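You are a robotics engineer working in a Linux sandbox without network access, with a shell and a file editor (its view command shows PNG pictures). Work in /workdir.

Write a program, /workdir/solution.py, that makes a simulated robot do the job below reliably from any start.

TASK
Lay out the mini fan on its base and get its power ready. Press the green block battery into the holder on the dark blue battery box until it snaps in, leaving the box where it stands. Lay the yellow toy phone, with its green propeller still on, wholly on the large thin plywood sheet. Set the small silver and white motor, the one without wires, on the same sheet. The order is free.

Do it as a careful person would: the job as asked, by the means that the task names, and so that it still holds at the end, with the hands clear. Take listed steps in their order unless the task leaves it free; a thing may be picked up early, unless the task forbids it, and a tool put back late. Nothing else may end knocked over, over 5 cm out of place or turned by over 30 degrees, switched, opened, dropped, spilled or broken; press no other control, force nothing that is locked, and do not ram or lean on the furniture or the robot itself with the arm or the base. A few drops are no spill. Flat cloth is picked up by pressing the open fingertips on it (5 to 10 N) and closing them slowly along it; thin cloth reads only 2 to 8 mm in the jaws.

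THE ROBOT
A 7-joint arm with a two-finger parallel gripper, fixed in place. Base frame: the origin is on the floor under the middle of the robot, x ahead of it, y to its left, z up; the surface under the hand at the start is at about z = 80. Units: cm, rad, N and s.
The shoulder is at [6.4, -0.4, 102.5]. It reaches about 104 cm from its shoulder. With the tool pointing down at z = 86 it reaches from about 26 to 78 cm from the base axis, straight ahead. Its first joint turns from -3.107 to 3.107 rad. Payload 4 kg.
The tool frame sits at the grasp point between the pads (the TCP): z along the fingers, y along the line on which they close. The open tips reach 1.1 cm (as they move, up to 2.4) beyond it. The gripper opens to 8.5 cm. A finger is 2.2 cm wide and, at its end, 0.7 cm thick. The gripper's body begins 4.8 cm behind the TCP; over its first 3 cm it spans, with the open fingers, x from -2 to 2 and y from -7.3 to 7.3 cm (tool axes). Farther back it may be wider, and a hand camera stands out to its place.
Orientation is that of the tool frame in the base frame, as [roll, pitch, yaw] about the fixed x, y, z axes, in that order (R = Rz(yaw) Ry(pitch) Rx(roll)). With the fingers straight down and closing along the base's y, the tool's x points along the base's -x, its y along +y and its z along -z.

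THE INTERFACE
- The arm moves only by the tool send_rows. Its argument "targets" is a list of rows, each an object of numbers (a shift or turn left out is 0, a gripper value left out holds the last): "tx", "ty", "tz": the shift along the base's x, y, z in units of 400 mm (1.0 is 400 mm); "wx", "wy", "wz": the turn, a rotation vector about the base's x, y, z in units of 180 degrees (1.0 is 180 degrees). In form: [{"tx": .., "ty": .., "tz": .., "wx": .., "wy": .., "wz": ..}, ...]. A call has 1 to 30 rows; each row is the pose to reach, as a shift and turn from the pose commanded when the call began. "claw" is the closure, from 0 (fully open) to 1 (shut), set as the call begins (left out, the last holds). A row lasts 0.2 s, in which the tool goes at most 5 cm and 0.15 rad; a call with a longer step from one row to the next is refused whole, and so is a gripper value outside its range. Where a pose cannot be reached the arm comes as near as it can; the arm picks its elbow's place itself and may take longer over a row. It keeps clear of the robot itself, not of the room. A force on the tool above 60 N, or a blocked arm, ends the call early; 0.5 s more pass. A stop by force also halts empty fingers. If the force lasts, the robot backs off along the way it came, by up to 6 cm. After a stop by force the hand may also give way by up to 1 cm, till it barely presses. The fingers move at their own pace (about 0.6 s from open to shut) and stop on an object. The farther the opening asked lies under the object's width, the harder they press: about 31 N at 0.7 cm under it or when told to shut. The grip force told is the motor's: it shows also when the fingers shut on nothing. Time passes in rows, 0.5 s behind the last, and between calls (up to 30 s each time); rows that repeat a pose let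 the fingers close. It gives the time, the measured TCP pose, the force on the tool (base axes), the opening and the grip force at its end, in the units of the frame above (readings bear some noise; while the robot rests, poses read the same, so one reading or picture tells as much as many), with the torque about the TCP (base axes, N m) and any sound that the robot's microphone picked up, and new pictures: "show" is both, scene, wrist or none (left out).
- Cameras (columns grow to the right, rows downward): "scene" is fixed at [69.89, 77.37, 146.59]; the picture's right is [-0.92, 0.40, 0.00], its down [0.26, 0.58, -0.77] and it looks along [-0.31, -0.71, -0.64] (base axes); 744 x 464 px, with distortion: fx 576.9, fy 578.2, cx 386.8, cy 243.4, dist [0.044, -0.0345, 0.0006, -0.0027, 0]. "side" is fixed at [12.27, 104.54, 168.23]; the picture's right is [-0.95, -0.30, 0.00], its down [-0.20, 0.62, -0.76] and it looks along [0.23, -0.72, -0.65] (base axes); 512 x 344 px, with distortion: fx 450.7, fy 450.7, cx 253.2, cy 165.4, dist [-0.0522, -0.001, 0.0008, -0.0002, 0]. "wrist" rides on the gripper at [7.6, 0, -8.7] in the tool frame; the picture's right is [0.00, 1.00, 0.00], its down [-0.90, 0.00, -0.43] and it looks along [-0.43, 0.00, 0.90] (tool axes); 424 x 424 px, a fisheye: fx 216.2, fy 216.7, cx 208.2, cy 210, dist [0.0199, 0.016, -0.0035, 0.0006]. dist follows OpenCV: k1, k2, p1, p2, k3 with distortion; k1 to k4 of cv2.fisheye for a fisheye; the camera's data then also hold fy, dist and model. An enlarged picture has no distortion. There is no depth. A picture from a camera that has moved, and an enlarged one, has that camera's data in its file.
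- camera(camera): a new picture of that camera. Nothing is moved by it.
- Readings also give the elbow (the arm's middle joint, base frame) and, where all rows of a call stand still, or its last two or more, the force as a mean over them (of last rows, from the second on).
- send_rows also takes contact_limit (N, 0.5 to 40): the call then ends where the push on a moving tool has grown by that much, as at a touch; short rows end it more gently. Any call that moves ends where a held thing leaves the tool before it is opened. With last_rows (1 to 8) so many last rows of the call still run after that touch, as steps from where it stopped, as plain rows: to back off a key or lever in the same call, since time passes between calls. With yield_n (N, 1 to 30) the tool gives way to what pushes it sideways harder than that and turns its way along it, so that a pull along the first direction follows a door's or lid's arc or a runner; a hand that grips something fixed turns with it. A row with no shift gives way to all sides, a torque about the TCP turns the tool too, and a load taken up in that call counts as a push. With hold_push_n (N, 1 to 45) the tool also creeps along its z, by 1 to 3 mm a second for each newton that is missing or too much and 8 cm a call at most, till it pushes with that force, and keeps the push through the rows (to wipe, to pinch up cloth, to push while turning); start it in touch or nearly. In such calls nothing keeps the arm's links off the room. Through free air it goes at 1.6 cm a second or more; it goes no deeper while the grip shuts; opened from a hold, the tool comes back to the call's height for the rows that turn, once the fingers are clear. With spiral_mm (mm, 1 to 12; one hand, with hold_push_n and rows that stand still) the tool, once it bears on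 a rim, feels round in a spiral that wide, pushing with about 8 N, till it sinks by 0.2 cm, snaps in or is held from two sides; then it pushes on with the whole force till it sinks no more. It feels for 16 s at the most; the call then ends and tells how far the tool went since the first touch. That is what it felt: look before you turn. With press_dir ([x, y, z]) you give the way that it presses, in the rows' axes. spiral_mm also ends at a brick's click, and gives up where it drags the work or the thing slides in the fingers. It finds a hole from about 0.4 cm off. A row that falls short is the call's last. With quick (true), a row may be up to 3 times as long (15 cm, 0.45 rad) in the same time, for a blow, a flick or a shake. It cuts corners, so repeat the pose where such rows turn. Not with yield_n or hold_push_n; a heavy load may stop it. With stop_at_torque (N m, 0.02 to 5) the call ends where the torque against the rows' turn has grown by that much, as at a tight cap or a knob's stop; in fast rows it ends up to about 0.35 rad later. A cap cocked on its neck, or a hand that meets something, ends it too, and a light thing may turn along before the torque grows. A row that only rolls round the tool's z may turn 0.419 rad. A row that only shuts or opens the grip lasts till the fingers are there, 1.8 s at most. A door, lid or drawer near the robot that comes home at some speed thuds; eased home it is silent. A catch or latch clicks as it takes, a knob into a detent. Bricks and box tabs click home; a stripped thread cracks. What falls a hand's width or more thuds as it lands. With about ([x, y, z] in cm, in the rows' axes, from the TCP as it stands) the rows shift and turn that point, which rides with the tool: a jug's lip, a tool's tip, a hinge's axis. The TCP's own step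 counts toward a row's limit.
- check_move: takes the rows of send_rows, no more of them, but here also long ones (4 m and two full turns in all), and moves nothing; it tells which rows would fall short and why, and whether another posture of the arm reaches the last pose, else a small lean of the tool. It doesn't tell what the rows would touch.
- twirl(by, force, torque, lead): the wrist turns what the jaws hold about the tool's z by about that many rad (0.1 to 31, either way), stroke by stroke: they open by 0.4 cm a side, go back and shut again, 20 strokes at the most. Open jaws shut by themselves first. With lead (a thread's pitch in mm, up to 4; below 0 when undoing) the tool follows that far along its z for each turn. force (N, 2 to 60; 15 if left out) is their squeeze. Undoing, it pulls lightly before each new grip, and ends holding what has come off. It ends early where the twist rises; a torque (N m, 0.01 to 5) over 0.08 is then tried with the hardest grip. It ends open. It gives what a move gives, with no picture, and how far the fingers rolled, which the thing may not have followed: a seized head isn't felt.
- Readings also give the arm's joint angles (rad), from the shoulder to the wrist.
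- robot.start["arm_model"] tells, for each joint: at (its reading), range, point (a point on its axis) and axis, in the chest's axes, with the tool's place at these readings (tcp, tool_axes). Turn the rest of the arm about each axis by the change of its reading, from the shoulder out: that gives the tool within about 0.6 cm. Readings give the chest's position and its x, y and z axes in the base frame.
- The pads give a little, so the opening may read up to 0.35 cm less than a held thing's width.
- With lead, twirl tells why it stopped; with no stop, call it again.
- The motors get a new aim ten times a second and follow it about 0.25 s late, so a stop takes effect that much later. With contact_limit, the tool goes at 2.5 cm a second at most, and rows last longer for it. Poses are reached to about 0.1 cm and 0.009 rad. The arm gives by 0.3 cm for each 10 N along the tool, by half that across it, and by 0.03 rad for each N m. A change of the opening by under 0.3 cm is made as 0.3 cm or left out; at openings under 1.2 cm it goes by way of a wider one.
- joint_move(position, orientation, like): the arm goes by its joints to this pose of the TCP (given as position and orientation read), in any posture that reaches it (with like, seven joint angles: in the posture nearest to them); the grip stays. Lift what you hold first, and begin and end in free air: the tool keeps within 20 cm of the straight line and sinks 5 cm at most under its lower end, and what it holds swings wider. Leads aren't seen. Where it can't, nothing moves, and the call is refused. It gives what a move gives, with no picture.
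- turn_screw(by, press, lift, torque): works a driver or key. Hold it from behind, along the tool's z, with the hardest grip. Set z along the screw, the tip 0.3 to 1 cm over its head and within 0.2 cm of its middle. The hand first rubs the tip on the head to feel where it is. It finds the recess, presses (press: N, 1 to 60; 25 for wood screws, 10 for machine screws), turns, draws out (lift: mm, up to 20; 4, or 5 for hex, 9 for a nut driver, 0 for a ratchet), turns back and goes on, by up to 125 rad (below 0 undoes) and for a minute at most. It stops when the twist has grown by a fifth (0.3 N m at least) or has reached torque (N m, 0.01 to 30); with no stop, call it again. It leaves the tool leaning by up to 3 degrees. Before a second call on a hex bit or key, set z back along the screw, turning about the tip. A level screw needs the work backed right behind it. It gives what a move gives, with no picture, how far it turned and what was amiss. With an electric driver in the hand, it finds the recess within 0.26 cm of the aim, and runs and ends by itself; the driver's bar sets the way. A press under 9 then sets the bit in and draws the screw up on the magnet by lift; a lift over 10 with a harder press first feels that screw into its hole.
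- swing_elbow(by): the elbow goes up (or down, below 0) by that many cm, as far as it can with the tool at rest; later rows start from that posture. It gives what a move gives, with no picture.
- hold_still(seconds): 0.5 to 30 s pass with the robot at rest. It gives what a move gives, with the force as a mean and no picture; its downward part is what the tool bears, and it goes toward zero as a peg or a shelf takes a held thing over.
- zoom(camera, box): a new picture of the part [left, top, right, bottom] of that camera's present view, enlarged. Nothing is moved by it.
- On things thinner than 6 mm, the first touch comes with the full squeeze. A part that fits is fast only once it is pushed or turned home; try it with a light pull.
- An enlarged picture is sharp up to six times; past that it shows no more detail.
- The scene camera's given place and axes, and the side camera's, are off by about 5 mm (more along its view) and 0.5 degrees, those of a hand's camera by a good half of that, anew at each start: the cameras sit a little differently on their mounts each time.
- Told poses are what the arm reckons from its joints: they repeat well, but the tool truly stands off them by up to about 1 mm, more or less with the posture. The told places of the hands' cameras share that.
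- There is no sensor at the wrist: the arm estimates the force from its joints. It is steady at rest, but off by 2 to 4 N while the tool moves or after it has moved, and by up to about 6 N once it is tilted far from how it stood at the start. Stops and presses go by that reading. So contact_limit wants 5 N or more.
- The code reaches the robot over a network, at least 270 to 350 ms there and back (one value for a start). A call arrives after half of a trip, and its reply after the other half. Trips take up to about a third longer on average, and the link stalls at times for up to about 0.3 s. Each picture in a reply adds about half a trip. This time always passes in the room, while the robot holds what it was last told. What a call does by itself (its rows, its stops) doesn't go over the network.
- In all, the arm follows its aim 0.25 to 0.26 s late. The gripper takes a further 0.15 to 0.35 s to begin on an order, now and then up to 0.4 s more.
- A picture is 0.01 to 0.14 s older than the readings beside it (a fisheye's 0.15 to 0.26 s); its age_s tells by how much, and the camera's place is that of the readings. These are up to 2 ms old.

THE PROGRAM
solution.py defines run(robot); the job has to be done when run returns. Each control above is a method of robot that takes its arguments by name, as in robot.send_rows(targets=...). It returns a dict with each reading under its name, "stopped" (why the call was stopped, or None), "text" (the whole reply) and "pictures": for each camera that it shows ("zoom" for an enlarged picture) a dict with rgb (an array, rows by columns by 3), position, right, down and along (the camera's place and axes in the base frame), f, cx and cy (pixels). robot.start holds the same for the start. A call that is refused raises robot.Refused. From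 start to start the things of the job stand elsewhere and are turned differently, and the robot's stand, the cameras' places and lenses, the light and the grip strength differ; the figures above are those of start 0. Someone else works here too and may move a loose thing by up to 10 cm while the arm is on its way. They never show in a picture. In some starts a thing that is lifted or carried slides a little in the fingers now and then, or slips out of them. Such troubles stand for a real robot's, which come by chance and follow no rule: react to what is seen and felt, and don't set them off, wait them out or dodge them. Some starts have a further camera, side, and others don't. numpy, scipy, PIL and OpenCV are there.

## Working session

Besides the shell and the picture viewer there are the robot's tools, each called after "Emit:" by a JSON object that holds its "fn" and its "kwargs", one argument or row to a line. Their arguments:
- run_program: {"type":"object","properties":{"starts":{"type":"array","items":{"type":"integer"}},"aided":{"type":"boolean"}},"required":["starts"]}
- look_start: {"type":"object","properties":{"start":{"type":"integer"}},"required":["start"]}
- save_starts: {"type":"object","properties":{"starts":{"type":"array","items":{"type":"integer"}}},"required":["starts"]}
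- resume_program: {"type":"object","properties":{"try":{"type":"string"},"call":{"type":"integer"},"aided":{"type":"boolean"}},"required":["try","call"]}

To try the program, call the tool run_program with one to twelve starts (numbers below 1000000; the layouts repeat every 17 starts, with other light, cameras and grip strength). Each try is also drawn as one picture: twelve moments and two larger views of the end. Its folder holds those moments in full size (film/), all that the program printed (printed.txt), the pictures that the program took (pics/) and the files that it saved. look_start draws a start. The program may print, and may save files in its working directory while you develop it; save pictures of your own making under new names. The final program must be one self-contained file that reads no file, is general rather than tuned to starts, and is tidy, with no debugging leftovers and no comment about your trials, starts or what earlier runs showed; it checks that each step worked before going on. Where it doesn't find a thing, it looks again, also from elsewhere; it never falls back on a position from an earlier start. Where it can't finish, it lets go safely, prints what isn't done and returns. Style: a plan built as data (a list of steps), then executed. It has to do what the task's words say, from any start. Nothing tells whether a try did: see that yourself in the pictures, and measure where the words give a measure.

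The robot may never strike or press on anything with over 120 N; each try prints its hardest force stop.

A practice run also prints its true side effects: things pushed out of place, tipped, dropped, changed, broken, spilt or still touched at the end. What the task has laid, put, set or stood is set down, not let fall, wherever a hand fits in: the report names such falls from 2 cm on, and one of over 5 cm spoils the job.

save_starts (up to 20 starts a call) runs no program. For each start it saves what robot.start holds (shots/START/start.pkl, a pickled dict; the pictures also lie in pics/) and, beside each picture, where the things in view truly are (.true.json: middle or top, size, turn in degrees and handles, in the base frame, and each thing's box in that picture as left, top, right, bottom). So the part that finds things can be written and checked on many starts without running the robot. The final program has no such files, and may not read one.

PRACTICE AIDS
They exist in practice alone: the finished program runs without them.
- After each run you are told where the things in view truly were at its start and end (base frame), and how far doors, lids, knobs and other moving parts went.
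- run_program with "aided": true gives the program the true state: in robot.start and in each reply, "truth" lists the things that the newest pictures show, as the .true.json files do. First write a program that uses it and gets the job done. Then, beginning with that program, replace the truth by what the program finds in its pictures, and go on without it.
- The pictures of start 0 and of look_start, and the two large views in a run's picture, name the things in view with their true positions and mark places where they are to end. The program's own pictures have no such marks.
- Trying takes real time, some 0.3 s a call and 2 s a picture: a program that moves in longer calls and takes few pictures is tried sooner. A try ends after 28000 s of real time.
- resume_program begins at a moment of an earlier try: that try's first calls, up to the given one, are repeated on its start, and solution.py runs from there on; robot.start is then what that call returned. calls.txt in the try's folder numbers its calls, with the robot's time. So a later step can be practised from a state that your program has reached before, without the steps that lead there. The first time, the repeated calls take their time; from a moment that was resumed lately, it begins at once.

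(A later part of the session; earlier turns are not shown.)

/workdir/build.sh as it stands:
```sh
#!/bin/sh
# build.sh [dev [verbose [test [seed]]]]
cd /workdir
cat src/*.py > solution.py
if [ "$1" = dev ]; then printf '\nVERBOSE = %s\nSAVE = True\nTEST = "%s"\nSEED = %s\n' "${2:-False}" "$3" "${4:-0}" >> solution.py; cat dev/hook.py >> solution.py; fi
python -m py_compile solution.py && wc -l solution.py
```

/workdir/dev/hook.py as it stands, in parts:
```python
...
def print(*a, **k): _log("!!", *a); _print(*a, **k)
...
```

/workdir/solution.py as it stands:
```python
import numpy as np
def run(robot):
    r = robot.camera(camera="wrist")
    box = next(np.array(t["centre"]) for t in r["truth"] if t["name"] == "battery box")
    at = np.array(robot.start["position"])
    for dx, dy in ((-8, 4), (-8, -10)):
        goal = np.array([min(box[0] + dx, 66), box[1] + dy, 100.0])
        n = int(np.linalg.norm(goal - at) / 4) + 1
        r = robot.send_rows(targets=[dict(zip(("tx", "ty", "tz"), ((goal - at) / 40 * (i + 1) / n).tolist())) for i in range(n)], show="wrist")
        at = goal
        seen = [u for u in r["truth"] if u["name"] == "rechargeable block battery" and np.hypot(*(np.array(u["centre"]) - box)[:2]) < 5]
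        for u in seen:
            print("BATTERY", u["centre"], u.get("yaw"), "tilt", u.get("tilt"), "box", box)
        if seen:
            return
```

Emit:
{"fn": "resume_program", "kwargs": {
  "try": "029_start3019",
  "call": 158,
  "aided": true
}}

```text
start 3019: the program ran to its end; ended at 316 s after 2 calls; force stops 0; side effects: none; picture: runs/033_start3019/film.png
truly, at the start (base frame, cm): battery box middle [84.7, -8.0, 81.3], turned -176.0 degrees; toy phone bottle middle [61.8, 24.7, 81.0], turned 87.0 degrees; plywood sheet middle [45.5, 50.5, 80.3], turned 27.0 degrees; spare motor middle [47.0, 15.8, 80.8], turned -90.0 degrees; rechargeable block battery middle [49.0, 3.0, 82.4], turned -90.0 degrees; wired motor middle [62.5, 2.7, 80.8], turned 90.0 degrees; ringed propeller middle [61.9, 16.6, 81.6], turned -90.0 degrees; wood offcut middle [58.0, -19.0, 80.5], turned -75.0 degrees; stalked bottle cap middle [62.1, 18.6, 81.0], turned 89.0 degrees; sawn pine block middle [65.0, -13.5, 81.0], turned 5.0 degrees
truly, at the end (base frame, cm): battery box middle [84.7, -8.0, 81.3], turned -175.0 degrees; toy phone bottle middle [49.8, 49.5, 81.6], turned -28.0 degrees; plywood sheet middle [45.5, 50.5, 80.3], turned 27.0 degrees; spare motor middle [41.6, 52.8, 81.4], turned 27.0 degrees; blue motor lead middle [63.3, -0.6, 80.9]; wired motor middle [62.5, 2.7, 80.8], turned 90.0 degrees; sawn pine block middle [65.0, -13.5, 81.0], turned 5.0 degrees; rechargeable block battery middle [77.3, -14.5, 80.8], turned -78.0 degrees; rechargeable block battery middle [84.8, -9.1, 83.8], turned 5.0 degrees; battery box switch middle [84.6, -6.7, 83.0], slid to 0.0 (shut 0.0, open 0.8); wood offcut middle [58.0, -19.0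, 80.5], turned -75.0 degrees; red push-in terminal middle [83.5, -4.9, 80.9], turned to 0.0 degrees (shut 0.0, open 90.0); medium push-on pulley middle [92.1, -1.1, 105.5], turned -90.0 degrees; black push-in terminal middle [85.3, -4.8, 80.9], turned to 0.0 degrees (shut 0.0, open 90.0); rechargeable block battery middle [76.9, -19.8, 80.8], turned -98.0 degrees; wood offcut middle [67.5, -27.0, 80.4], turned 5.0 degrees
truly, parts that move: battery box switch slides from 0 (shut) to 8 (open) mm: -0 at the start, -0 to -0 on the way, 0 at the end; red push-in terminal turns from 0 (shut) to 90 (open) degrees: 0 at the start, 0 to 0 on the way, 0 at the end; middle second parts cabinet drawer slides from 0 (shut) to 125 (open) mm: 0 at the start, 0 to 0 on the way, 0 at the end; bottom second parts cabinet drawer slides from 0 (shut) to 125 (open) mm: 0 at the start, 0 to 0 on the way, 0 at the end; black push-in terminal turns from 0 (shut) to 90 (open) degrees: 0 at the start, 0 to 0 on the way, 0 at the end; bottom right parts cabinet drawer slides from 0 (shut) to 125 (open) mm: 0 at the start, 0 to 0 on the way, 0 at the end; middle right parts cabinet drawer slides from 0 (shut) to 125 (open) mm: 0 at the start, 0 to 0 on the way, 0 at the end; bottom third parts cabinet drawer slides from 0 (shut) to 125 (open) mm: 0 at the start, 0 to 0 on the way, 0 at the end
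BATTERY [84.8, -9.1, 83.8] 5.0 tilt 0 box [84.7 -8.  81.3]
```

Emit:
{"fn": "resume_program", "kwargs": {
  "try": "029_start3014",
  "call": 149,
  "aided": true
}}

```text
start 3014: the program ran to its end; ended at 293 s after 2 calls; force stops 0; side effects: none; picture: runs/034_start3014/film.png
truly, at the start (base frame, cm): battery box middle [69.7, 6.8, 81.3], turned 89.0 degrees; toy phone bottle middle [51.8, 34.7, 81.0], turned 87.0 degrees; plywood sheet middle [26.2, 52.3, 80.3], turned -23.0 degrees; spare motor middle [37.0, 25.8, 80.8], turned -90.0 degrees; rechargeable block battery middle [39.0, 13.0, 82.4], turned -90.0 degrees; ringed propeller middle [51.9, 26.7, 81.6], turned -90.0 degrees; stalked bottle cap middle [52.1, 28.6, 81.0], turned 89.0 degrees; notched wooden stick middle [59.8, 34.9, 80.9], turned -90.0 degrees; wired motor middle [52.5, 12.7, 80.8], turned 90.0 degrees
truly, at the end (base frame, cm): battery box middle [69.7, 6.8, 81.3], turned 89.0 degrees; toy phone bottle middle [22.2, 50.9, 81.6], turned -99.0 degrees; plywood sheet middle [26.2, 52.3, 80.3], turned -23.0 degrees; spare motor middle [30.4, 54.7, 81.4], turned 80.0 degrees; rechargeable block battery middle [68.6, 6.8, 83.8], turned -91.0 degrees; blue motor lead middle [53.3, 9.4, 80.9]; wired motor middle [52.5, 12.7, 80.8], turned 90.0 degrees; white motor lead middle [51.4, 9.8, 80.9]; push-on toy wheel middle [82.1, 19.7, 105.5], turned -90.0 degrees; sawn pine block middle [55.0, -3.5, 81.0], turned 5.0 degrees; large push-on pulley middle [85.8, 10.9, 105.5], turned -90.0 degrees; push-on toy wheel middle [82.1, 23.7, 105.5], turned -90.0 degrees; rechargeable block battery middle [67.3, -4.5, 80.8], turned -78.0 degrees; bottom right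 parts cabinet drawer middle [86.5, 11.0, 107.0], slid to 0.0 (shut 0.0, open 12.5); aa battery middle [83.7, 10.8, 113.6], turned 0.0 degrees; aa battery middle [83.7, 13.3, 113.6], turned 0.0 degrees
truly, parts that move: middle third parts cabinet drawer slides from 0 (shut) to 125 (open) mm: 0 at the start, 0 to 0 on the way, 0 at the end; bottom right parts cabinet drawer slides from 0 (shut) to 125 (open) mm: 0 at the start, 0 to 0 on the way, 0 at the end; bottom second parts cabinet drawer slides from 0 (shut) to 125 (open) mm: 0 at the start, 0 to 0 on the way, 0 at the end; glue gun trigger slides from 0 (shut) to 12 (open) mm: -0 at the start, -0 to -0 on the way, -0 at the end; bottom third parts cabinet drawer slides from 0 (shut) to 125 (open) mm: 0 at the start, 0 to 0 on the way, 0 at the end; middle second parts cabinet drawer slides from 0 (shut) to 125 (open) mm: 0 at the start, 0 to 0 on the way, 0 at the end
BATTERY [68.6, 6.8, 83.8] -91.0 tilt 0 box [69.7  6.8 81.3]
```

Emit:
{"fn": "resume_program", "kwargs": {
  "try": "029_start250001",
  "call": 107,
  "aided": true
}}

```text
start 250001: the program ran to its end; ended at 218 s after 2 calls; force stops 0; side effects: none; picture: runs/035_start250001/film.png
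truly, at the start (base frame, cm): battery box middle [62.9, 1.3, 81.3], turned 55.0 degrees; toy phone bottle middle [51.8, 24.7, 81.0], turned 87.0 degrees; plywood sheet middle [22.9, 41.5, 80.3], turned -90.0 degrees; spare motor middle [37.0, 15.8, 80.8], turned -90.0 degrees; wired motor middle [52.5, 2.7, 80.8], turned 90.0 degrees; rechargeable block battery middle [39.0, 3.0, 82.4], turned -90.0 degrees; ringed propeller middle [51.9, 16.6, 81.6], turned -90.0 degrees; sawn pine block middle [55.0, -13.5, 81.0], turned 5.0 degrees; stalked bottle cap middle [52.1, 18.6, 81.0], turned 89.0 degrees; wood offcut middle [48.0, -19.0, 80.5], turned -75.0 degrees; push-on toy wheel middle [82.2, 9.6, 105.5], turned -90.0 degrees; push-on toy wheel middle [82.2, 13.6, 105.5], turned -90.0 degrees; aa battery middle [83.7, 0.8, 113.6], turned 0.0 degrees; aa battery middle [83.7, 3.3, 113.6], turned 0.0 degrees; rechargeable block battery middle [67.3, -14.5, 80.8], turned -78.0 degrees; notched wooden stick middle [59.8, 24.9, 80.9], turned -90.0 degrees
truly, at the end (base frame, cm): battery box middle [63.0, 1.3, 81.3], turned 54.0 degrees; toy phone bottle middle [20.2, 39.2, 81.6], turned 28.0 degrees; plywood sheet middle [22.9, 41.5, 80.3], turned -90.0 degrees; spare motor middle [26.9, 36.1, 81.4], turned -139.0 degrees; rechargeable block battery middle [62.1, 2.0, 83.8], turned -126.0 degrees; wired motor middle [52.5, 2.7, 80.8], turned 90.0 degrees; battery box switch middle [64.1, 0.6, 83.0], slid to -0.0 (shut 0.0, open 0.8); blue motor lead middle [53.3, -0.6, 80.9]; white motor lead middle [51.4, -0.3, 80.9]; sawn pine block middle [55.0, -13.5, 81.0], turned 5.0 degrees; notched wooden stick middle [59.8, 24.9, 80.9], turned -90.0 degrees; push-on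 toy wheel middle [82.2, 9.6, 105.5], turned -90.0 degrees; medium push-on pulley middle [82.1, -1.1, 105.5], turned -90.0 degrees; push-on toy wheel middle [82.2, 13.6, 105.5], turned -90.0 degrees; rechargeable block battery middle [67.3, -14.5, 80.8], turned -78.0 degrees; aa battery middle [83.7, 3.3, 113.6], turned 0.0 degrees
truly, parts that move: middle right parts cabinet drawer slides from 0 (shut) to 125 (open) mm: 0 at the start, 0 to 0 on the way, 0 at the end; bottom right parts cabinet drawer slides from 0 (shut) to 125 (open) mm: 0 at the start, 0 to 0 on the way, 0 at the end; middle second parts cabinet drawer slides from 0 (shut) to 125 (open) mm: 0 at the start, 0 to 0 on the way, 0 at the end; bottom second parts cabinet drawer slides from 0 (shut) to 125 (open) mm: 0 at the start, 0 to 0 on the way, 0 at the end; bottom third parts cabinet drawer slides from 0 (shut) to 125 (open) mm: 0 at the start, 0 to 0 on the way, 0 at the end; battery box switch slides from 0 (shut) to 8 (open) mm: -0 at the start, -0 to -0 on the way, -0 at the end
BATTERY [62.1, 2.0, 83.8] -126.0 tilt 0 box [63.   1.3 81.3]
```

Emit:
{"fn": "resume_program", "kwargs": {
  "try": "029_start987654",
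  "call": 120,
  "aided": true
}}

```text
start 987654: the program ran to its end; ended at 235 s after 2 calls; force stops 0; side effects: none; picture: runs/036_start987654/film.png
truly, at the start (base frame, cm): battery box middle [69.7, 6.8, 81.3], turned 89.0 degrees; toy phone bottle middle [51.8, 34.7, 81.0], turned 87.0 degrees; plywood sheet middle [26.2, 52.3, 80.3], turned -23.0 degrees; spare motor middle [37.0, 25.8, 80.8], turned -90.0 degrees; rechargeable block battery middle [39.0, 13.0, 82.4], turned -90.0 degrees; wired motor middle [52.5, 12.7, 80.8], turned 90.0 degrees; ringed propeller middle [51.9, 26.7, 81.6], turned -90.0 degrees; stalked bottle cap middle [52.1, 28.6, 81.0], turned 89.0 degrees; sawn pine block middle [55.0, -3.5, 81.0], turned 5.0 degrees; wood offcut middle [48.0, -9.0, 80.5], turned -75.0 degrees; aa battery middle [83.7, 10.8, 113.6], turned 0.0 degrees; aa battery middle [83.7, 8.3, 113.6], turned 0.0 degrees; battery box switch middle [71.0, 6.8, 83.0], slid to -0.0 (shut 0.0, open 0.8); push-on toy wheel middle [82.1, 23.7, 105.5], turned -90.0 degrees; notched wooden stick middle [59.8, 34.9, 80.9], turned -90.0 degrees; bottle top middle [82.1, 30.4, 113.5], turned -90.0 degrees
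truly, at the end (base frame, cm): battery box middle [69.8, 6.7, 81.3], turned 89.0 degrees; toy phone bottle middle [22.2, 51.0, 81.6], turned -102.0 degrees; plywood sheet middle [26.2, 52.3, 80.3], turned -23.0 degrees; spare motor middle [32.7, 53.8, 81.4], turned 76.0 degrees; rechargeable block battery middle [68.6, 6.7, 83.9], turned -90.0 degrees; battery box switch middle [71.1, 6.7, 83.0], slid to -0.0 (shut 0.0, open 0.8); blue motor lead middle [53.3, 9.4, 80.9]; wired motor middle [52.5, 12.7, 80.8], turned 90.0 degrees; white motor lead middle [51.4, 9.8, 80.9]; red push-in terminal middle [72.9, 7.6, 80.9], turned to 0.0 degrees (shut 0.0, open 90.0); black push-in terminal middle [72.9, 5.8, 80.9], turned to 0.0 degrees (shut 0.0, open 90.0); push-on toy wheel middle [82.1, 23.7, 105.5], turned -90.0 degrees; sawn pine block middle [55.0, -3.5, 81.0], turned 5.0 degrees; rechargeable block battery middle [67.3, -4.5, 80.8], turned -78.0 degrees; bottom right parts cabinet drawer middle [86.5, 11.0, 107.0], slid to 0.0 (shut 0.0, open 12.5); aa battery middle [83.7, 10.8, 113.6], turned 0.0 degrees
truly, parts that move: battery box switch slides from 0 (shut) to 8 (open) mm: -0 at the start, -0 to -0 on the way, -0 at the end; middle third parts cabinet drawer slides from 0 (shut) to 125 (open) mm: 0 at the start, 0 to 0 on the way, 0 at the end; bottom third parts cabinet drawer slides from 0 (shut) to 125 (open) mm: 0 at the start, 0 to 0 on the way, 0 at the end; black push-in terminal turns from 0 (shut) to 90 (open) degrees: -0 at the start, -0 to -0 on the way, 0 at the end; red push-in terminal turns from 0 (shut) to 90 (open) degrees: -0 at the start, -0 to -0 on the way, 0 at the end; bottom right parts cabinet drawer slides from 0 (shut) to 125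 (open) mm: 0 at the start, 0 to 0 on the way, 0 at the end; bottom second parts cabinet drawer slides from 0 (shut) to 125 (open) mm: 0 at the start, 0 to 0 on the way, 0 at the end; glue gun trigger slides from 0 (shut) to 12 (open) mm: -0 at the start, -0 to -0 on the way, -0 at the end
BATTERY [68.6, 6.7, 83.9] -90.0 tilt 0 box [69.8  6.7 81.3]
```

Emit:
{"fn": "resume_program", "kwargs": {
  "try": "028_start3002",
  "call": 112,
  "aided": true
}}

```text
start 3002: the program ran to its end; ended at 223 s after 2 calls; force stops 0; side effects: none; picture: runs/037_start3002/film.png
truly, at the start (base frame, cm): battery box middle [84.7, -8.0, 81.3], turned -176.0 degrees; toy phone bottle middle [61.8, 24.7, 81.0], turned 87.0 degrees; plywood sheet middle [45.5, 50.5, 80.3], turned 27.0 degrees; spare motor middle [47.0, 15.8, 80.8], turned -90.0 degrees; wood offcut middle [56.5, -28.0, 80.5], turned -35.0 degrees; wood offcut middle [58.0, -19.0, 80.5], turned -75.0 degrees; sanding block middle [61.0, -38.0, 81.5], turned -10.0 degrees; wood offcut middle [67.5, -27.0, 80.4], turned 5.0 degrees; sawn pine block middle [65.0, -13.5, 81.0], turned 5.0 degrees; rechargeable block battery middle [49.0, 3.0, 82.4], turned -90.0 degrees; pliers middle [75.3, -36.3, 80.8], turned -75.0 degrees; rechargeable block battery middle [76.9, -19.8, 80.8], turned -98.0 degrees; rechargeable block battery middle [77.3, -14.5, 80.8], turned -78.0 degrees; wired motor middle [62.5, 2.7, 80.8], turned 90.0 degrees; battery charger middle [86.6, -22.0, 81.4], turned -90.0 degrees
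truly, at the end (base frame, cm): battery box middle [84.9, -8.0, 81.3], turned -175.0 degrees; toy phone bottle middle [49.9, 49.6, 81.6], turned -74.0 degrees; plywood sheet middle [45.5, 50.5, 80.3], turned 27.0 degrees; spare motor middle [43.8, 53.8, 81.4], turned 27.0 degrees; blue motor lead middle [63.3, -0.6, 80.9]; wired motor middle [62.5, 2.7, 80.8], turned 90.0 degrees; sawn pine block middle [65.0, -13.5, 81.0], turned 5.0 degrees; rechargeable block battery middle [77.3, -14.5, 80.8], turned -78.0 degrees; rechargeable block battery middle [85.0, -9.1, 83.8], turned 5.0 degrees; battery box switch middle [84.8, -6.7, 83.0], slid to 0.0 (shut 0.0, open 0.8); wood offcut middle [58.0, -19.0, 80.5], turned -75.0 degrees; medium push-on pulley middle [92.1, -1.1, 105.5], turned -90.0 degrees; rechargeable block battery middle [76.9, -19.8, 80.8], turned -98.0 degrees; push-on toy wheel middle [92.1, 9.7, 105.5], turned -90.0 degrees; wood offcut middle [67.5, -27.0, 80.4], turned 5.0 degrees; aa battery middle [93.7, -1.7, 113.6], turned 0.0 degrees
truly, parts that move: middle second parts cabinet drawer slides from 0 (shut) to 125 (open) mm: 0 at the start, 0 to 0 on the way, 0 at the end; bottom right parts cabinet drawer slides from 0 (shut) to 125 (open) mm: 0 at the start, 0 to 0 on the way, 0 at the end; middle right parts cabinet drawer slides from 0 (shut) to 125 (open) mm: 0 at the start, 0 to 0 on the way, 0 at the end; glue gun trigger slides from 0 (shut) to 12 (open) mm: -0 at the start, -0 to -0 on the way, -0 at the end; bottom second parts cabinet drawer slides from 0 (shut) to 125 (open) mm: 0 at the start, 0 to 0 on the way, 0 at the end; battery box switch slides from 0 (shut) to 8 (open) mm: 0 at the start, 0 to 0 on the way, 0 at the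 end
BATTERY [85.0, -9.1, 83.8] 5.0 tilt 0 box [84.9 -8.  81.3]
```

Emit:
{"fn": "resume_program", "kwargs": {
  "try": "028_start3004",
  "call": 105,
  "aided": true
}}

```text
start 3004: the program ran to its end; ended at 202 s after 2 calls; force stops 0; side effects: none; picture: runs/038_start3004/film.png
truly, at the start (base frame, cm): battery box middle [65.5, -0.2, 81.3], turned -163.0 degrees; toy phone bottle middle [56.8, 29.7, 81.0], turned 87.0 degrees; plywood sheet middle [41.3, 35.5, 80.3], turned -38.0 degrees; spare motor middle [42.0, 20.8, 80.8], turned -90.0 degrees; rechargeable block battery middle [44.0, 8.0, 82.4], turned -90.0 degrees; wood offcut middle [53.0, -14.0, 80.5], turned -75.0 degrees; sawn pine block middle [60.0, -8.5, 81.0], turned 5.0 degrees; wired motor middle [57.5, 7.7, 80.8], turned 90.0 degrees; red push-in terminal middle [63.7, 2.5, 80.9], turned to 0.0 degrees (shut 0.0, open 90.0); black push-in terminal middle [65.4, 3.1, 80.9], turned to -0.0 degrees (shut 0.0, open 90.0); wood offcut middle [51.5, -23.0, 80.5], turned -35.0 degrees; ringed propeller middle [56.9, 21.7, 81.6], turned -90.0 degrees; wood offcut middle [62.5, -22.0, 80.4], turned 5.0 degrees; rechargeable block battery middle [72.3, -9.5, 80.8], turned -78.0 degrees; rechargeable block battery middle [71.9, -14.8, 80.8], turned -98.0 degrees; stalked bottle cap middle [57.1, 23.6, 81.0], turned 89.0 degrees
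truly, at the end (base frame, cm): battery box middle [65.4, -0.2, 81.3], turned -162.0 degrees; toy phone bottle middle [41.2, 39.2, 81.6], turned 2.0 degrees; plywood sheet middle [41.3, 35.5, 80.3], turned -38.0 degrees; spare motor middle [35.3, 35.3, 81.4], turned -167.0 degrees; rechargeable block battery middle [65.8, -1.3, 83.8], turned -163.0 degrees; battery box switch middle [65.1, 1.0, 83.0], slid to 0.0 (shut 0.0, open 0.8); wired motor middle [57.5, 7.7, 80.8], turned 90.0 degrees; red push-in terminal middle [63.6, 2.5, 80.9], turned to 0.0 degrees (shut 0.0, open 90.0); black push-in terminal middle [65.4, 3.0, 80.9], turned to 0.0 degrees (shut 0.0, open 90.0); sawn pine block middle [60.0, -8.5, 81.0], turned 5.0 degrees; wood offcut middle [53.0, -14.0, 80.5], turned -75.0 degrees; rechargeable block battery middle [72.3, -9.5, 80.8], turned -78.0 degrees; medium push-on pulley middle [87.1, 3.9, 105.5], turned -90.0 degrees; small push-on pulley middle [86.8, 8.2, 105.5], turned -90.0 degrees; rechargeable block battery middle [71.9, -14.8, 80.8], turned -98.0 degrees; push-on toy wheel middle [87.1, 14.7, 105.5], turned -90.0 degrees
truly, parts that move: red push-in terminal turns from 0 (shut) to 90 (open) degrees: 0 at the start, 0 to 0 on the way, 0 at the end; black push-in terminal turns from 0 (shut) to 90 (open) degrees: -0 at the start, -0 to -0 on the way, 0 at the end; middle second parts cabinet drawer slides from 0 (shut) to 125 (open) mm: 0 at the start, 0 to 0 on the way, 0 at the end; glue gun trigger slides from 0 (shut) to 12 (open) mm: -0 at the start, -0 to -0 on the way, -0 at the end; bottom second parts cabinet drawer slides from 0 (shut) to 125 (open) mm: 0 at the start, 0 to 0 on the way, 0 at the end; battery box switch slides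 from 0 (shut) to 8 (open) mm: 0 at the start, 0 to 0 on the way, 0 at the end
BATTERY [65.8, -1.3, 83.8] -163.0 tilt 0 box [65.4 -0.2 81.3]
```

Emit:
{"fn": "resume_program", "kwargs": {
  "try": "028_start3006",
  "call": 105,
  "aided": true
}}

```text
start 3006: the program ran to its end; ended at 184 s after 2 calls; force stops 0; side effects: none; picture: runs/039_start3006/film.png
truly, at the start (base frame, cm): battery box middle [66.1, 0.1, 81.3], turned -177.0 degrees; toy phone bottle middle [56.8, 24.7, 81.0], turned 87.0 degrees; plywood sheet middle [32.2, 30.2, 80.3], turned -33.0 degrees; spare motor middle [42.0, 15.8, 80.8], turned -90.0 degrees; wood offcut middle [53.0, -19.0, 80.5], turned -75.0 degrees; wood offcut middle [51.5, -28.0, 80.5], turned -35.0 degrees; sawn pine block middle [60.0, -13.5, 81.0], turned 5.0 degrees; wood offcut middle [62.5, -27.0, 80.4], turned 5.0 degrees; sanding block middle [56.0, -38.0, 81.5], turned -10.0 degrees; rechargeable block battery middle [71.9, -19.8, 80.8], turned -98.0 degrees; pliers middle [70.3, -36.3, 80.8], turned -75.0 degrees; rechargeable block battery middle [72.3, -14.5, 80.8], turned -78.0 degrees; rechargeable block battery middle [44.0, 3.0, 82.4], turned -90.0 degrees; wired motor middle [57.5, 2.7, 80.8], turned 90.0 degrees; battery box switch middle [66.1, 1.4, 83.0], slid to -0.0 (shut 0.0, open 0.8); red push-in terminal middle [65.1, 3.2, 80.9], turned to -0.0 degrees (shut 0.0, open 90.0)
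truly, at the end (base frame, cm): battery box middle [66.2, 0.1, 81.3], turned -177.0 degrees; toy phone bottle middle [31.8, 33.9, 81.6], turned -101.0 degrees; plywood sheet middle [32.2, 30.2, 80.3], turned -33.0 degrees; spare motor middle [26.3, 29.5, 81.4], turned 79.0 degrees; rechargeable block battery middle [66.2, -1.0, 83.8], turned -177.0 degrees; battery box switch middle [66.1, 1.4, 83.0], slid to 0.0 (shut 0.0, open 0.8); wired motor middle [57.5, 2.7, 80.8], turned 90.0 degrees; blue motor lead middle [58.3, -0.6, 80.9]; white motor lead middle [56.4, -0.2, 80.9]; red push-in terminal middle [65.1, 3.2, 80.9], turned to 0.0 degrees (shut 0.0, open 90.0); black push-in terminal middle [66.9, 3.3, 80.9], turned to 0.0 degrees (shut 0.0, open 90.0); sawn pine block middle [60.0, -13.5, 81.0], turned 5.0 degrees; small push-on pulley middle [86.8, 3.2, 105.5], turned -90.0 degrees; notched wooden stick middle [64.8, 24.9, 80.9], turned -90.0 degrees; medium push-on pulley middle [87.1, -1.1, 105.5], turned -90.0 degrees; push-on toy wheel middle [87.1, 9.7, 105.5], turned -90.0 degrees
truly, parts that move: battery box switch slides from 0 (shut) to 8 (open) mm: -0 at the start, -0 to -0 on the way, 0 at the end; red push-in terminal turns from 0 (shut) to 90 (open) degrees: -0 at the start, -0 to -0 on the way, 0 at the end; black push-in terminal turns from 0 (shut) to 90 (open) degrees: 0 at the start, 0 to 0 on the way, 0 at the end; middle second parts cabinet drawer slides from 0 (shut) to 125 (open) mm: 0 at the start, 0 to 0 on the way, 0 at the end
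BATTERY [66.2, -1.0, 83.8] -177.0 tilt 0 box [66.2  0.1 81.3]
```

Emit:
{"fn": "resume_program", "kwargs": {
  "try": "028_start3008",
  "call": 209,
  "aided": true
}}

```text
start 3008: the program ran to its end; ended at 417 s after 2 calls; force stops 0; side effects: none; picture: runs/040_start3008/film.png
truly, at the start (base frame, cm): battery box middle [62.9, 1.3, 81.3], turned 55.0 degrees; toy phone bottle middle [51.8, 24.7, 81.0], turned 87.0 degrees; plywood sheet middle [22.9, 41.5, 80.3], turned -90.0 degrees; spare motor middle [37.0, 15.8, 80.8], turned -90.0 degrees; rechargeable block battery middle [39.0, 3.0, 82.4], turned -90.0 degrees; wired motor middle [52.5, 2.7, 80.8], turned 90.0 degrees; ringed propeller middle [51.9, 16.7, 81.6], turned -90.0 degrees; stalked bottle cap middle [52.1, 18.6, 81.0], turned 89.0 degrees; sawn pine block middle [55.0, -13.5, 81.0], turned 5.0 degrees; wood offcut middle [48.0, -19.0, 80.5], turned -75.0 degrees; notched wooden stick middle [59.8, 24.9, 80.9], turned -90.0 degrees; push-on toy wheel middle [82.1, 9.7, 105.5], turned -90.0 degrees; medium push-on pulley middle [82.1, -1.1, 105.5], turned -90.0 degrees; push-on toy wheel middle [82.1, 13.7, 105.5], turned -90.0 degrees; aa battery middle [83.7, 3.3, 113.6], turned 0.0 degrees; aa battery middle [83.7, 0.8, 113.6], turned 0.0 degrees
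truly, at the end (base frame, cm): battery box middle [62.9, 1.4, 81.3], turned 54.0 degrees; toy phone bottle middle [20.2, 39.2, 81.6], turned 27.0 degrees; plywood sheet middle [22.9, 41.5, 80.3], turned -90.0 degrees; spare motor middle [26.8, 36.4, 81.4], turned -140.0 degrees; rechargeable block battery middle [62.0, 2.1, 83.8], turned -126.0 degrees; wired motor middle [52.5, 2.6, 80.8], turned 93.0 degrees; battery box switch middle [64.0, 0.6, 83.0], slid to -0.0 (shut 0.0, open 0.8); blue motor lead middle [53.6, -0.6, 80.9]; white motor lead middle [51.6, -0.4, 80.9]; sawn pine block middle [55.0, -13.5, 81.0], turned 5.0 degrees; notched wooden stick middle [59.8, 24.9, 80.9], turned -90.0 degrees; push-on toy wheel middle [82.1, 9.7, 105.5], turned -90.0 degrees; medium push-on pulley middle [82.1, -1.1, 105.5], turned -90.0 degrees; push-on toy wheel middle [82.1, 13.7, 105.5], turned -90.0 degrees; rechargeable block battery middle [67.3, -14.5, 80.8], turned -78.0 degrees; wood offcut middle [48.0, -19.0, 80.5], turned -75.0 degrees
truly, parts that move: middle right parts cabinet drawer slides from 0 (shut) to 125 (open) mm: 0 at the start, 0 to 0 on the way, 0 at the end; bottom right parts cabinet drawer slides from 0 (shut) to 125 (open) mm: 0 at the start, 0 to 0 on the way, 0 at the end; middle second parts cabinet drawer slides from 0 (shut) to 125 (open) mm: 0 at the start, 0 to 0 on the way, 0 at the end; bottom second parts cabinet drawer slides from 0 (shut) to 125 (open) mm: 0 at the start, 0 to 0 on the way, 0 at the end; bottom third parts cabinet drawer slides from 0 (shut) to 125 (open) mm: 0 at the start, 0 to 0 on the way, 0 at the end; battery box switch slides from 0 (shut) to 8 (open) mm: -0 at the start, -0 to -0 on the way, -0 at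 the end
BATTERY [62.0, 2.1, 83.8] -126.0 tilt 0 box [62.9  1.4 81.3]
```

Emit:
{"fn": "resume_program", "kwargs": {
  "try": "028_start3010",
  "call": 104,
  "aided": true
}}

```text
start 3010: the program ran to its end; ended at 212 s after 2 calls; force stops 0; side effects: none; picture: runs/041_start3010/film.png
truly, at the start (base frame, cm): battery box middle [69.6, 1.3, 81.3], turned 147.0 degrees; toy phone bottle middle [51.8, 29.7, 81.0], turned 87.0 degrees; plywood sheet middle [31.1, 52.1, 80.3], turned -140.0 degrees; spare motor middle [37.0, 20.8, 80.8], turned -90.0 degrees; rechargeable block battery middle [39.0, 8.0, 82.4], turned -90.0 degrees; wired motor middle [52.5, 7.7, 80.8], turned 90.0 degrees; ringed propeller middle [51.9, 21.6, 81.6], turned -90.0 degrees; stalked bottle cap middle [52.1, 23.6, 81.0], turned 89.0 degrees; sawn pine block middle [55.0, -8.5, 81.0], turned 5.0 degrees; wood offcut middle [48.0, -14.0, 80.5], turned -75.0 degrees; medium push-on pulley middle [82.2, 3.9, 105.5], turned -90.0 degrees; red push-in terminal middle [70.5, 4.4, 80.9], turned to -0.0 degrees (shut 0.0, open 90.0); push-on toy wheel middle [82.2, 14.6, 105.5], turned -90.0 degrees; black push-in terminal middle [72.1, 3.4, 80.9], turned to 0.0 degrees (shut 0.0, open 90.0); notched wooden stick middle [59.8, 29.9, 80.9], turned -90.0 degrees; push-on toy wheel middle [82.2, 18.6, 105.5], turned -90.0 degrees
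truly, at the end (base frame, cm): battery box middle [69.6, 1.2, 81.3], turned 147.0 degrees; toy phone bottle middle [27.6, 52.7, 81.6], turned -175.0 degrees; plywood sheet middle [31.1, 52.1, 80.3], turned -140.0 degrees; spare motor middle [37.4, 52.3, 81.4], turned -25.0 degrees; rechargeable block battery middle [68.9, 0.2, 83.8], turned 147.0 degrees; battery box switch middle [70.3, 2.3, 83.0], slid to -0.0 (shut 0.0, open 0.8); blue motor lead middle [53.3, 4.4, 80.9]; red push-in terminal middle [70.5, 4.3, 80.9], turned to 0.0 degrees (shut 0.0, open 90.0); medium push-on pulley middle [82.2, 3.9, 105.5], turned -90.0 degrees; wired motor middle [52.5, 7.7, 80.8], turned 90.0 degrees; white motor lead middle [51.4, 4.7, 80.9]; black push-in terminal middle [72.0, 3.3, 80.9], turned to 0.0 degrees (shut 0.0, open 90.0); push-on toy wheel middle [82.2, 14.6, 105.5], turned -90.0 degrees; sawn pine block middle [55.0, -8.5, 81.0], turned 5.0 degrees; rechargeable block battery middle [67.3, -9.5, 80.8], turned -78.0 degrees; large push-on pulley middle [85.9, 5.9, 105.5], turned -90.0 degrees
truly, parts that move: red push-in terminal turns from 0 (shut) to 90 (open) degrees: -0 at the start, -0 to -0 on the way, 0 at the end; black push-in terminal turns from 0 (shut) to 90 (open) degrees: 0 at the start, 0 to 0 on the way, 0 at the end; middle second parts cabinet drawer slides from 0 (shut) to 125 (open) mm: 0 at the start, 0 to 0 on the way, 0 at the end; bottom second parts cabinet drawer slides from 0 (shut) to 125 (open) mm: 0 at the start, 0 to 0 on the way, 0 at the end; bottom right parts cabinet drawer slides from 0 (shut) to 125 (open) mm: 0 at the start, 0 to 0 on the way, 0 at the end; glue gun trigger slides from 0 (shut) to 12 (open) mm: -0 at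 the start, -0 to -0 on the way, -0 at the end; bottom left parts cabinet drawer slides from 0 (shut) to 125 (open) mm: 0 at the start, 0 to 0 on the way, 0 at the end; battery box switch slides from 0 (shut) to 8 (open) mm: -0 at the start, -0 to -0 on the way, -0 at the end
BATTERY [68.9, 0.2, 83.8] 147.0 tilt 0 box [69.6  1.2 81.3]
```

```bash
cd /workdir && cp solution.py dev/probe_end.py && ./build.sh && md5sum solution.py dev/final_solution.py runs/029_start3036/solution.py runs/028_start3001/solution.py && sed -n 28,56p runs/029_start987654/calls.txt && cat runs/029_start987654/printed.txt
```

```text
1424 solution.py
e2a4fa925dfb945fbcc4860dddf7e22e  solution.py
e2a4fa925dfb945fbcc4860dddf7e22e  dev/final_solution.py
e2a4fa925dfb945fbcc4860dddf7e22e  runs/029_start3036/solution.py
e2a4fa925dfb945fbcc4860dddf7e22e  runs/028_start3001/solution.py
28 64.6 s send_rows
29 65.7 s send_rows
30 68.1 s send_rows
31 70.1 s send_rows
32 70.4 s zoom
33 71.8 s send_rows
34 75.0 s send_rows
35 75.3 s zoom
36 77.1 s send_rows
37 77.5 s zoom
38 80.0 s send_rows
39 80.3 s zoom
40 81.6 s send_rows
41 86.1 s send_rows
42 87.9 s send_rows
43 90.3 s send_rows
44 91.8 s send_rows
45 94.0 s send_rows
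46 98.1 s send_rows
47 98.5 s zoom
48 102.7 s send_rows
49 103.0 s zoom
50 106.2 s send_rows
51 106.6 s zoom
52 109.1 s send_rows
53 109.5 s zoom
54 112.6 s send_rows
55 113.6 s send_rows
56 116.1 s send_rows
Setback in 'set the motor on the sheet': the spare motor is no longer where it was
```

```bash
cd /workdir && ls runs | tail -14; for r in runs/028_* runs/029_*; do echo "== $r"; cat $r/printed.txt | sed 's/Setback in //' | sort | uniq -c; done
```

```text
029_start77777
029_start987654
030_start3036
031_start3036
032_start3036
033_start3019
034_start3014
035_start250001
036_start987654
037_start3002
038_start3004
039_start3006
040_start3008
041_start3010
== runs/028_start3001
      1 'set the motor on the sheet': the spare motor is no longer where it was
== runs/028_start3002
== runs/028_start3003
== runs/028_start3004
== runs/028_start3005
== runs/028_start3006
== runs/028_start3007
== runs/028_start3008
      1 'press the battery into the holder until it snaps in': stopped in row 2: the held thing left the tool; the commanded pose is now the measured one
      1 'press the battery into the holder until it snaps in': stopped in row 3: the held thing left the tool; the commanded pose is now the measured one
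      1 'press the battery into the holder until it snaps in': stopped in row 7: the held thing left the tool; the commanded pose is now the measured one
== runs/028_start3009
== runs/028_start3010
== runs/028_start3011
      2 'press the battery into the holder until it snaps in': stopped in row 2: the held thing left the tool; the commanded pose is now the measured one
== runs/028_start3012
== runs/029_start250001
== runs/029_start3013
      1 'set the motor on the sheet': the spare motor is no longer where it was
== runs/029_start3014
      1 'press the battery into the holder until it snaps in': the battery has slid in the fingers and needs a new grip
      1 'set the motor on the sheet': the spare motor is no longer where it was
== runs/029_start3015
      1 'press the battery into the holder until it snaps in': stopped in row 9: the held thing left the tool; the commanded pose is now the measured one
      1 'press the battery into the holder until it snaps in': the battery has slid in the fingers and needs a new grip
      2 'press the battery into the holder until it snaps in': the fingers met something beside the block battery
== runs/029_start3016
      1 'set the motor on the sheet': stopped in row 11: the held thing left the tool; the commanded pose is now the measured one
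      1 'set the motor on the sheet': stopped in row 4: the held thing left the tool; the commanded pose is now the measured one
      1 'set the motor on the sheet': the spare motor is no longer where it was
== runs/029_start3017
== runs/029_start3019
      1 'set the motor on the sheet': stopped in row 13: the held thing left the tool; the commanded pose is now the measured one
      1 'set the motor on the sheet': stopped in row 4: the held thing left the tool; the commanded pose is now the measured one
      1 'set the motor on the sheet': the spare motor is no longer where it was
== runs/029_start3036
== runs/029_start41234
== runs/029_start600613
      1 'set the motor on the sheet': stopped in row 2: the held thing left the tool; the commanded pose is now the measured one
      2 'set the motor on the sheet': stopped in row 8: the held thing left the tool; the commanded pose is now the measured one
      1 'set the motor on the sheet': the spare motor is no longer where it was
      1 'set the motor on the sheet': the spare motor slipped out of the fingers
== runs/029_start77777
== runs/029_start987654
      1 'set the motor on the sheet': the spare motor is no longer where it was
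```

```bash
cd /workdir && cat > solution.py <<'E'
import numpy as np
def run(robot):
    print("LAST CALL:", robot.start.get("heard"), "|", robot.start.get("stopped"), robot.start["position"], robot.start["wrist_force"], robot.start["gripper_width"])
    def tell(r, what):
        print(what, r["position"], r["wrist_force"], r.get("heard"), [(u["name"], u["centre"]) for u in r["truth"] if u["name"] in ("battery box", "rechargeable block battery") and u["centre"][2] > 81])
    tell(robot.send_rows(targets=[{}] * 2, show="both"), "rest")
    tell(robot.send_rows(targets=[{"tz": 0.005 * i} for i in range(1, 7)], show="both"), "pulled 1.2")
E
```

```text
(no output)
```

Emit:
{"fn": "resume_program", "kwargs": {
  "try": "029_start987654",
  "call": 41,
  "aided": true
}}

```text
start 987654: the program ran to its end; ended at 91 s after 2 calls; force stops 0; side effects: battery is still touched; picture: runs/042_start987654/film.png
truly, at the start (base frame, cm): battery box middle [69.7, 6.8, 81.3], turned 89.0 degrees; toy phone bottle middle [51.8, 34.7, 81.0], turned 87.0 degrees; plywood sheet middle [26.2, 52.3, 80.3], turned -23.0 degrees; spare motor middle [37.0, 25.8, 80.8], turned -90.0 degrees; rechargeable block battery middle [39.0, 13.0, 82.4], turned -90.0 degrees; wired motor middle [52.5, 12.7, 80.8], turned 90.0 degrees; ringed propeller middle [51.9, 26.7, 81.6], turned -90.0 degrees; stalked bottle cap middle [52.1, 28.6, 81.0], turned 89.0 degrees; sawn pine block middle [55.0, -3.5, 81.0], turned 5.0 degrees; wood offcut middle [48.0, -9.0, 80.5], turned -75.0 degrees; aa battery middle [83.7, 10.8, 113.6], turned 0.0 degrees; aa battery middle [83.7, 8.3, 113.6], turned 0.0 degrees; battery box switch middle [71.0, 6.8, 83.0], slid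 to -0.0 (shut 0.0, open 0.8); push-on toy wheel middle [82.1, 23.7, 105.5], turned -90.0 degrees; notched wooden stick middle [59.8, 34.9, 80.9], turned -90.0 degrees; bottle top middle [82.1, 30.4, 113.5], turned -90.0 degrees
truly, at the end (base frame, cm): battery box middle [69.7, 6.8, 82.7], turned 89.0 degrees; toy phone bottle middle [51.8, 34.7, 81.0], turned 87.0 degrees; plywood sheet middle [26.2, 52.3, 80.3], turned -23.0 degrees; spare motor middle [37.0, 25.8, 80.8], turned -90.0 degrees; rechargeable block battery middle [68.5, 6.8, 85.3], turned -90.0 degrees; battery box switch middle [71.0, 6.8, 84.4], slid to -0.0 (shut 0.0, open 0.8); black push-in terminal middle [72.8, 5.9, 82.3], turned to 0.0 degrees (shut 0.0, open 90.0); red push-in terminal middle [72.8, 7.7, 82.3], turned to 0.0 degrees (shut 0.0, open 90.0); rechargeable block battery middle [67.3, -4.5, 80.8], turned -78.0 degrees; blue motor lead middle [53.3, 9.4, 80.9]; steel parts dish middle [82.5, 15.0, 82.1], turned -90.0 degrees; rechargeable block battery middle [66.9, -9.8, 80.8], turned -98.0 degrees; sawn pine block middle [55.0, -3.5, 81.0], turned 5.0 degrees; wired motor middle [52.5, 12.7, 80.8], turned 90.0 degrees; white motor lead middle [51.4, 9.8, 80.9]; wired motor shaft middle [52.5, 14.6, 80.7], turned to 0.0 degrees (shut 0.0, open 360.0)
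truly, parts that move: battery box switch slides from 0 (shut) to 8 (open) mm: -0 at the start, -0 to -0 on the way, -0 at the end; middle third parts cabinet drawer slides from 0 (shut) to 125 (open) mm: 0 at the start, 0 to 0 on the way, 0 at the end; bottom third parts cabinet drawer slides from 0 (shut) to 125 (open) mm: 0 at the start, 0 to 0 on the way, 0 at the end; black push-in terminal turns from 0 (shut) to 90 (open) degrees: -0 at the start, -0 to -0 on the way, 0 at the end; red push-in terminal turns from 0 (shut) to 90 (open) degrees: -0 at the start, -0 to -0 on the way, 0 at the end; bottom right parts cabinet drawer slides from 0 (shut) to 125 (open) mm: 0 at the start, 0 to 0 on the way, 0 at the end; wired motor shaft turns from 0 (shut) to 360 (open) degrees: 0 at the start, 0 to 0 on the way, 0 at the end
LAST CALL: snap | stopped in row 18: the force on the tool changed by as much as was asked; the commanded pose now lies on the row's line, as far along as the tool got [68.58, 6.64, 86.37] [-0.2, 1.1, -0.9] 1.68
rest [68.54, 6.82, 86.42] [0.1, 0.5, -0.1] None [('battery box', [69.7, 6.8, 81.5]), ('rechargeable block battery', [68.6, 6.8, 84.1])]
pulled 1.2 [68.5, 6.77, 87.66] [-0.6, -0.4, -1.3] None [('battery box', [69.7, 6.8, 82.7]), ('rechargeable block battery', [68.5, 6.8, 85.3])]
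```

```bash
cd /workdir && ./build.sh && md5sum solution.py dev/final_solution.py
```

```text
1424 solution.py
e2a4fa925dfb945fbcc4860dddf7e22e  solution.py
e2a4fa925dfb945fbcc4860dddf7e22e  dev/final_solution.py
```

```bash
cd /workdir && python - <<'E'
import glob
from PIL import Image, ImageDraw
rs=sorted(glob.glob('runs/029_*'))
W=Image.new('RGB',(1600,1200))
for i,r in enumerate(rs):
    f=sorted(glob.glob(r+'/pics/*_zoom.png'))[-2]
    im=Image.open(f).convert('RGB').resize((400,400)); ImageDraw.Draw(im).text((4,4),r.split('/')[-1],fill='white'); W.paste(im,(400*(i%4),400*(i//4)))
W.save('dev/sheets029.png')
E
grep -nE "open\(|import (os|pickle|json)|truth|VERBOSE" solution.py; md5sum solution.py
```

```text
e2a4fa925dfb945fbcc4860dddf7e22e  solution.py
```

View /workdir/dev/sheets029.png

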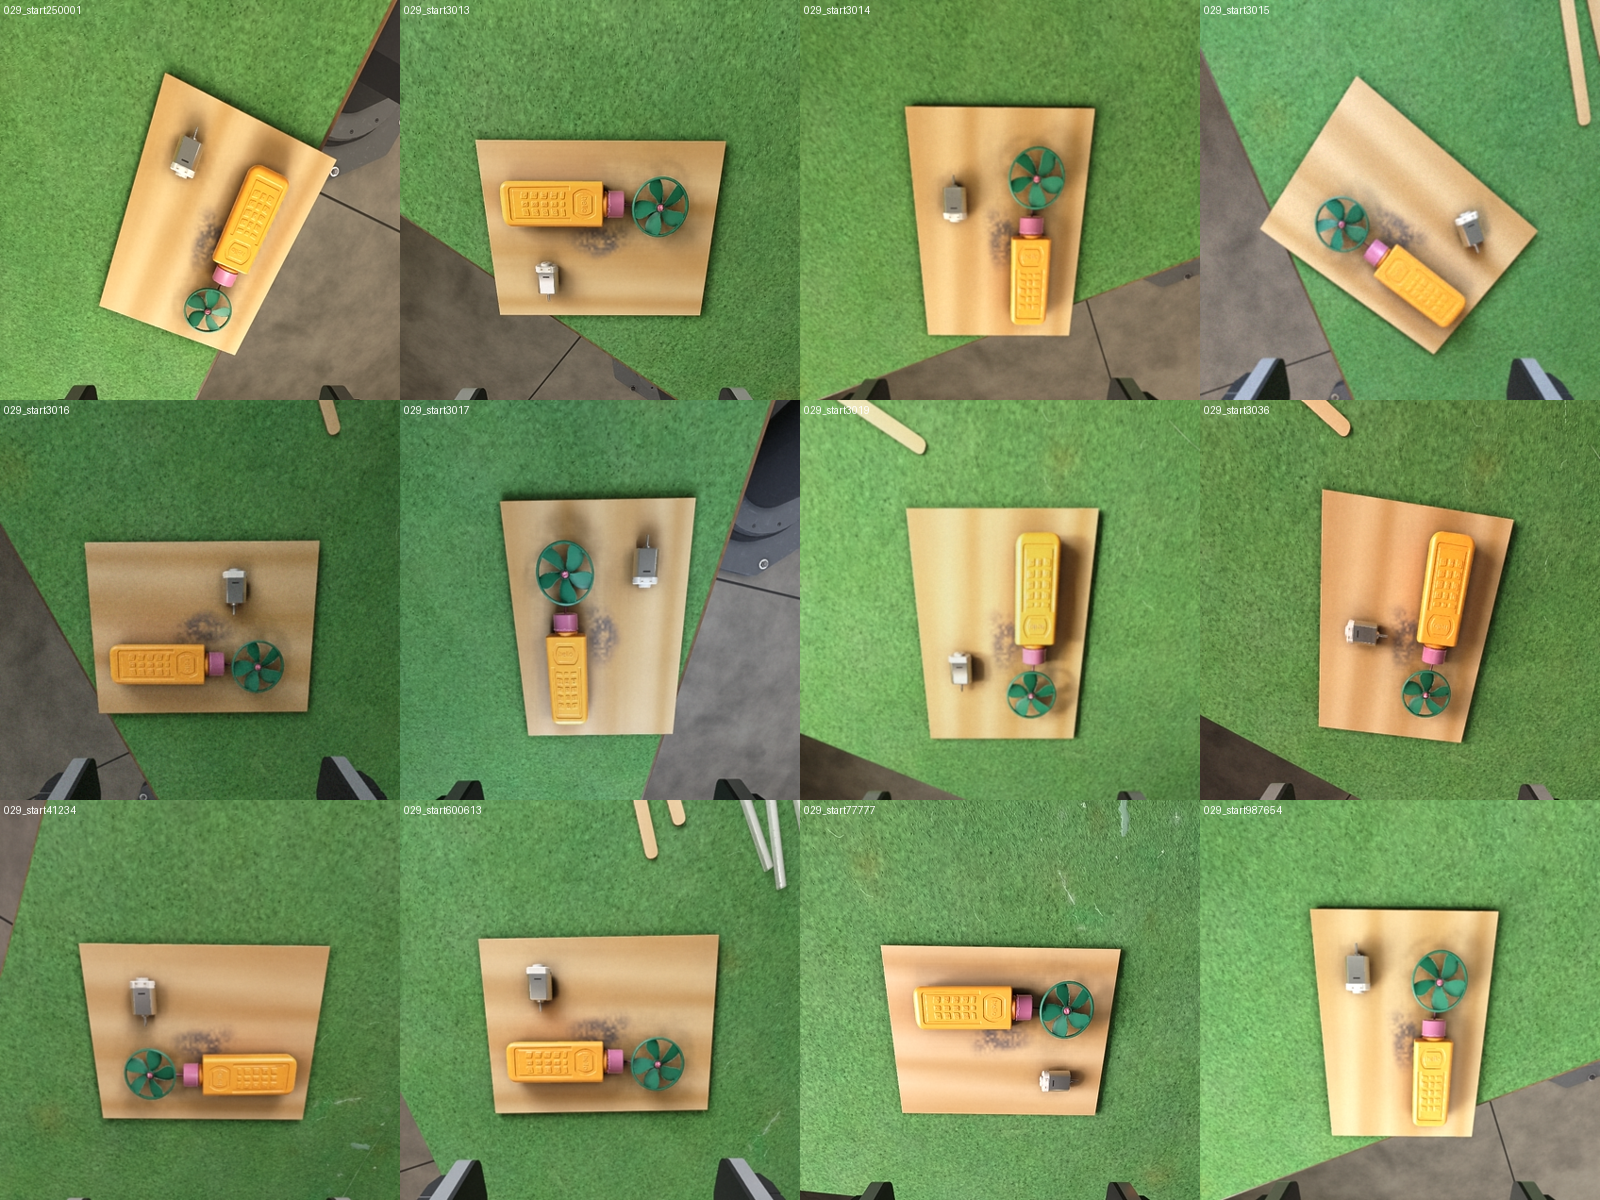

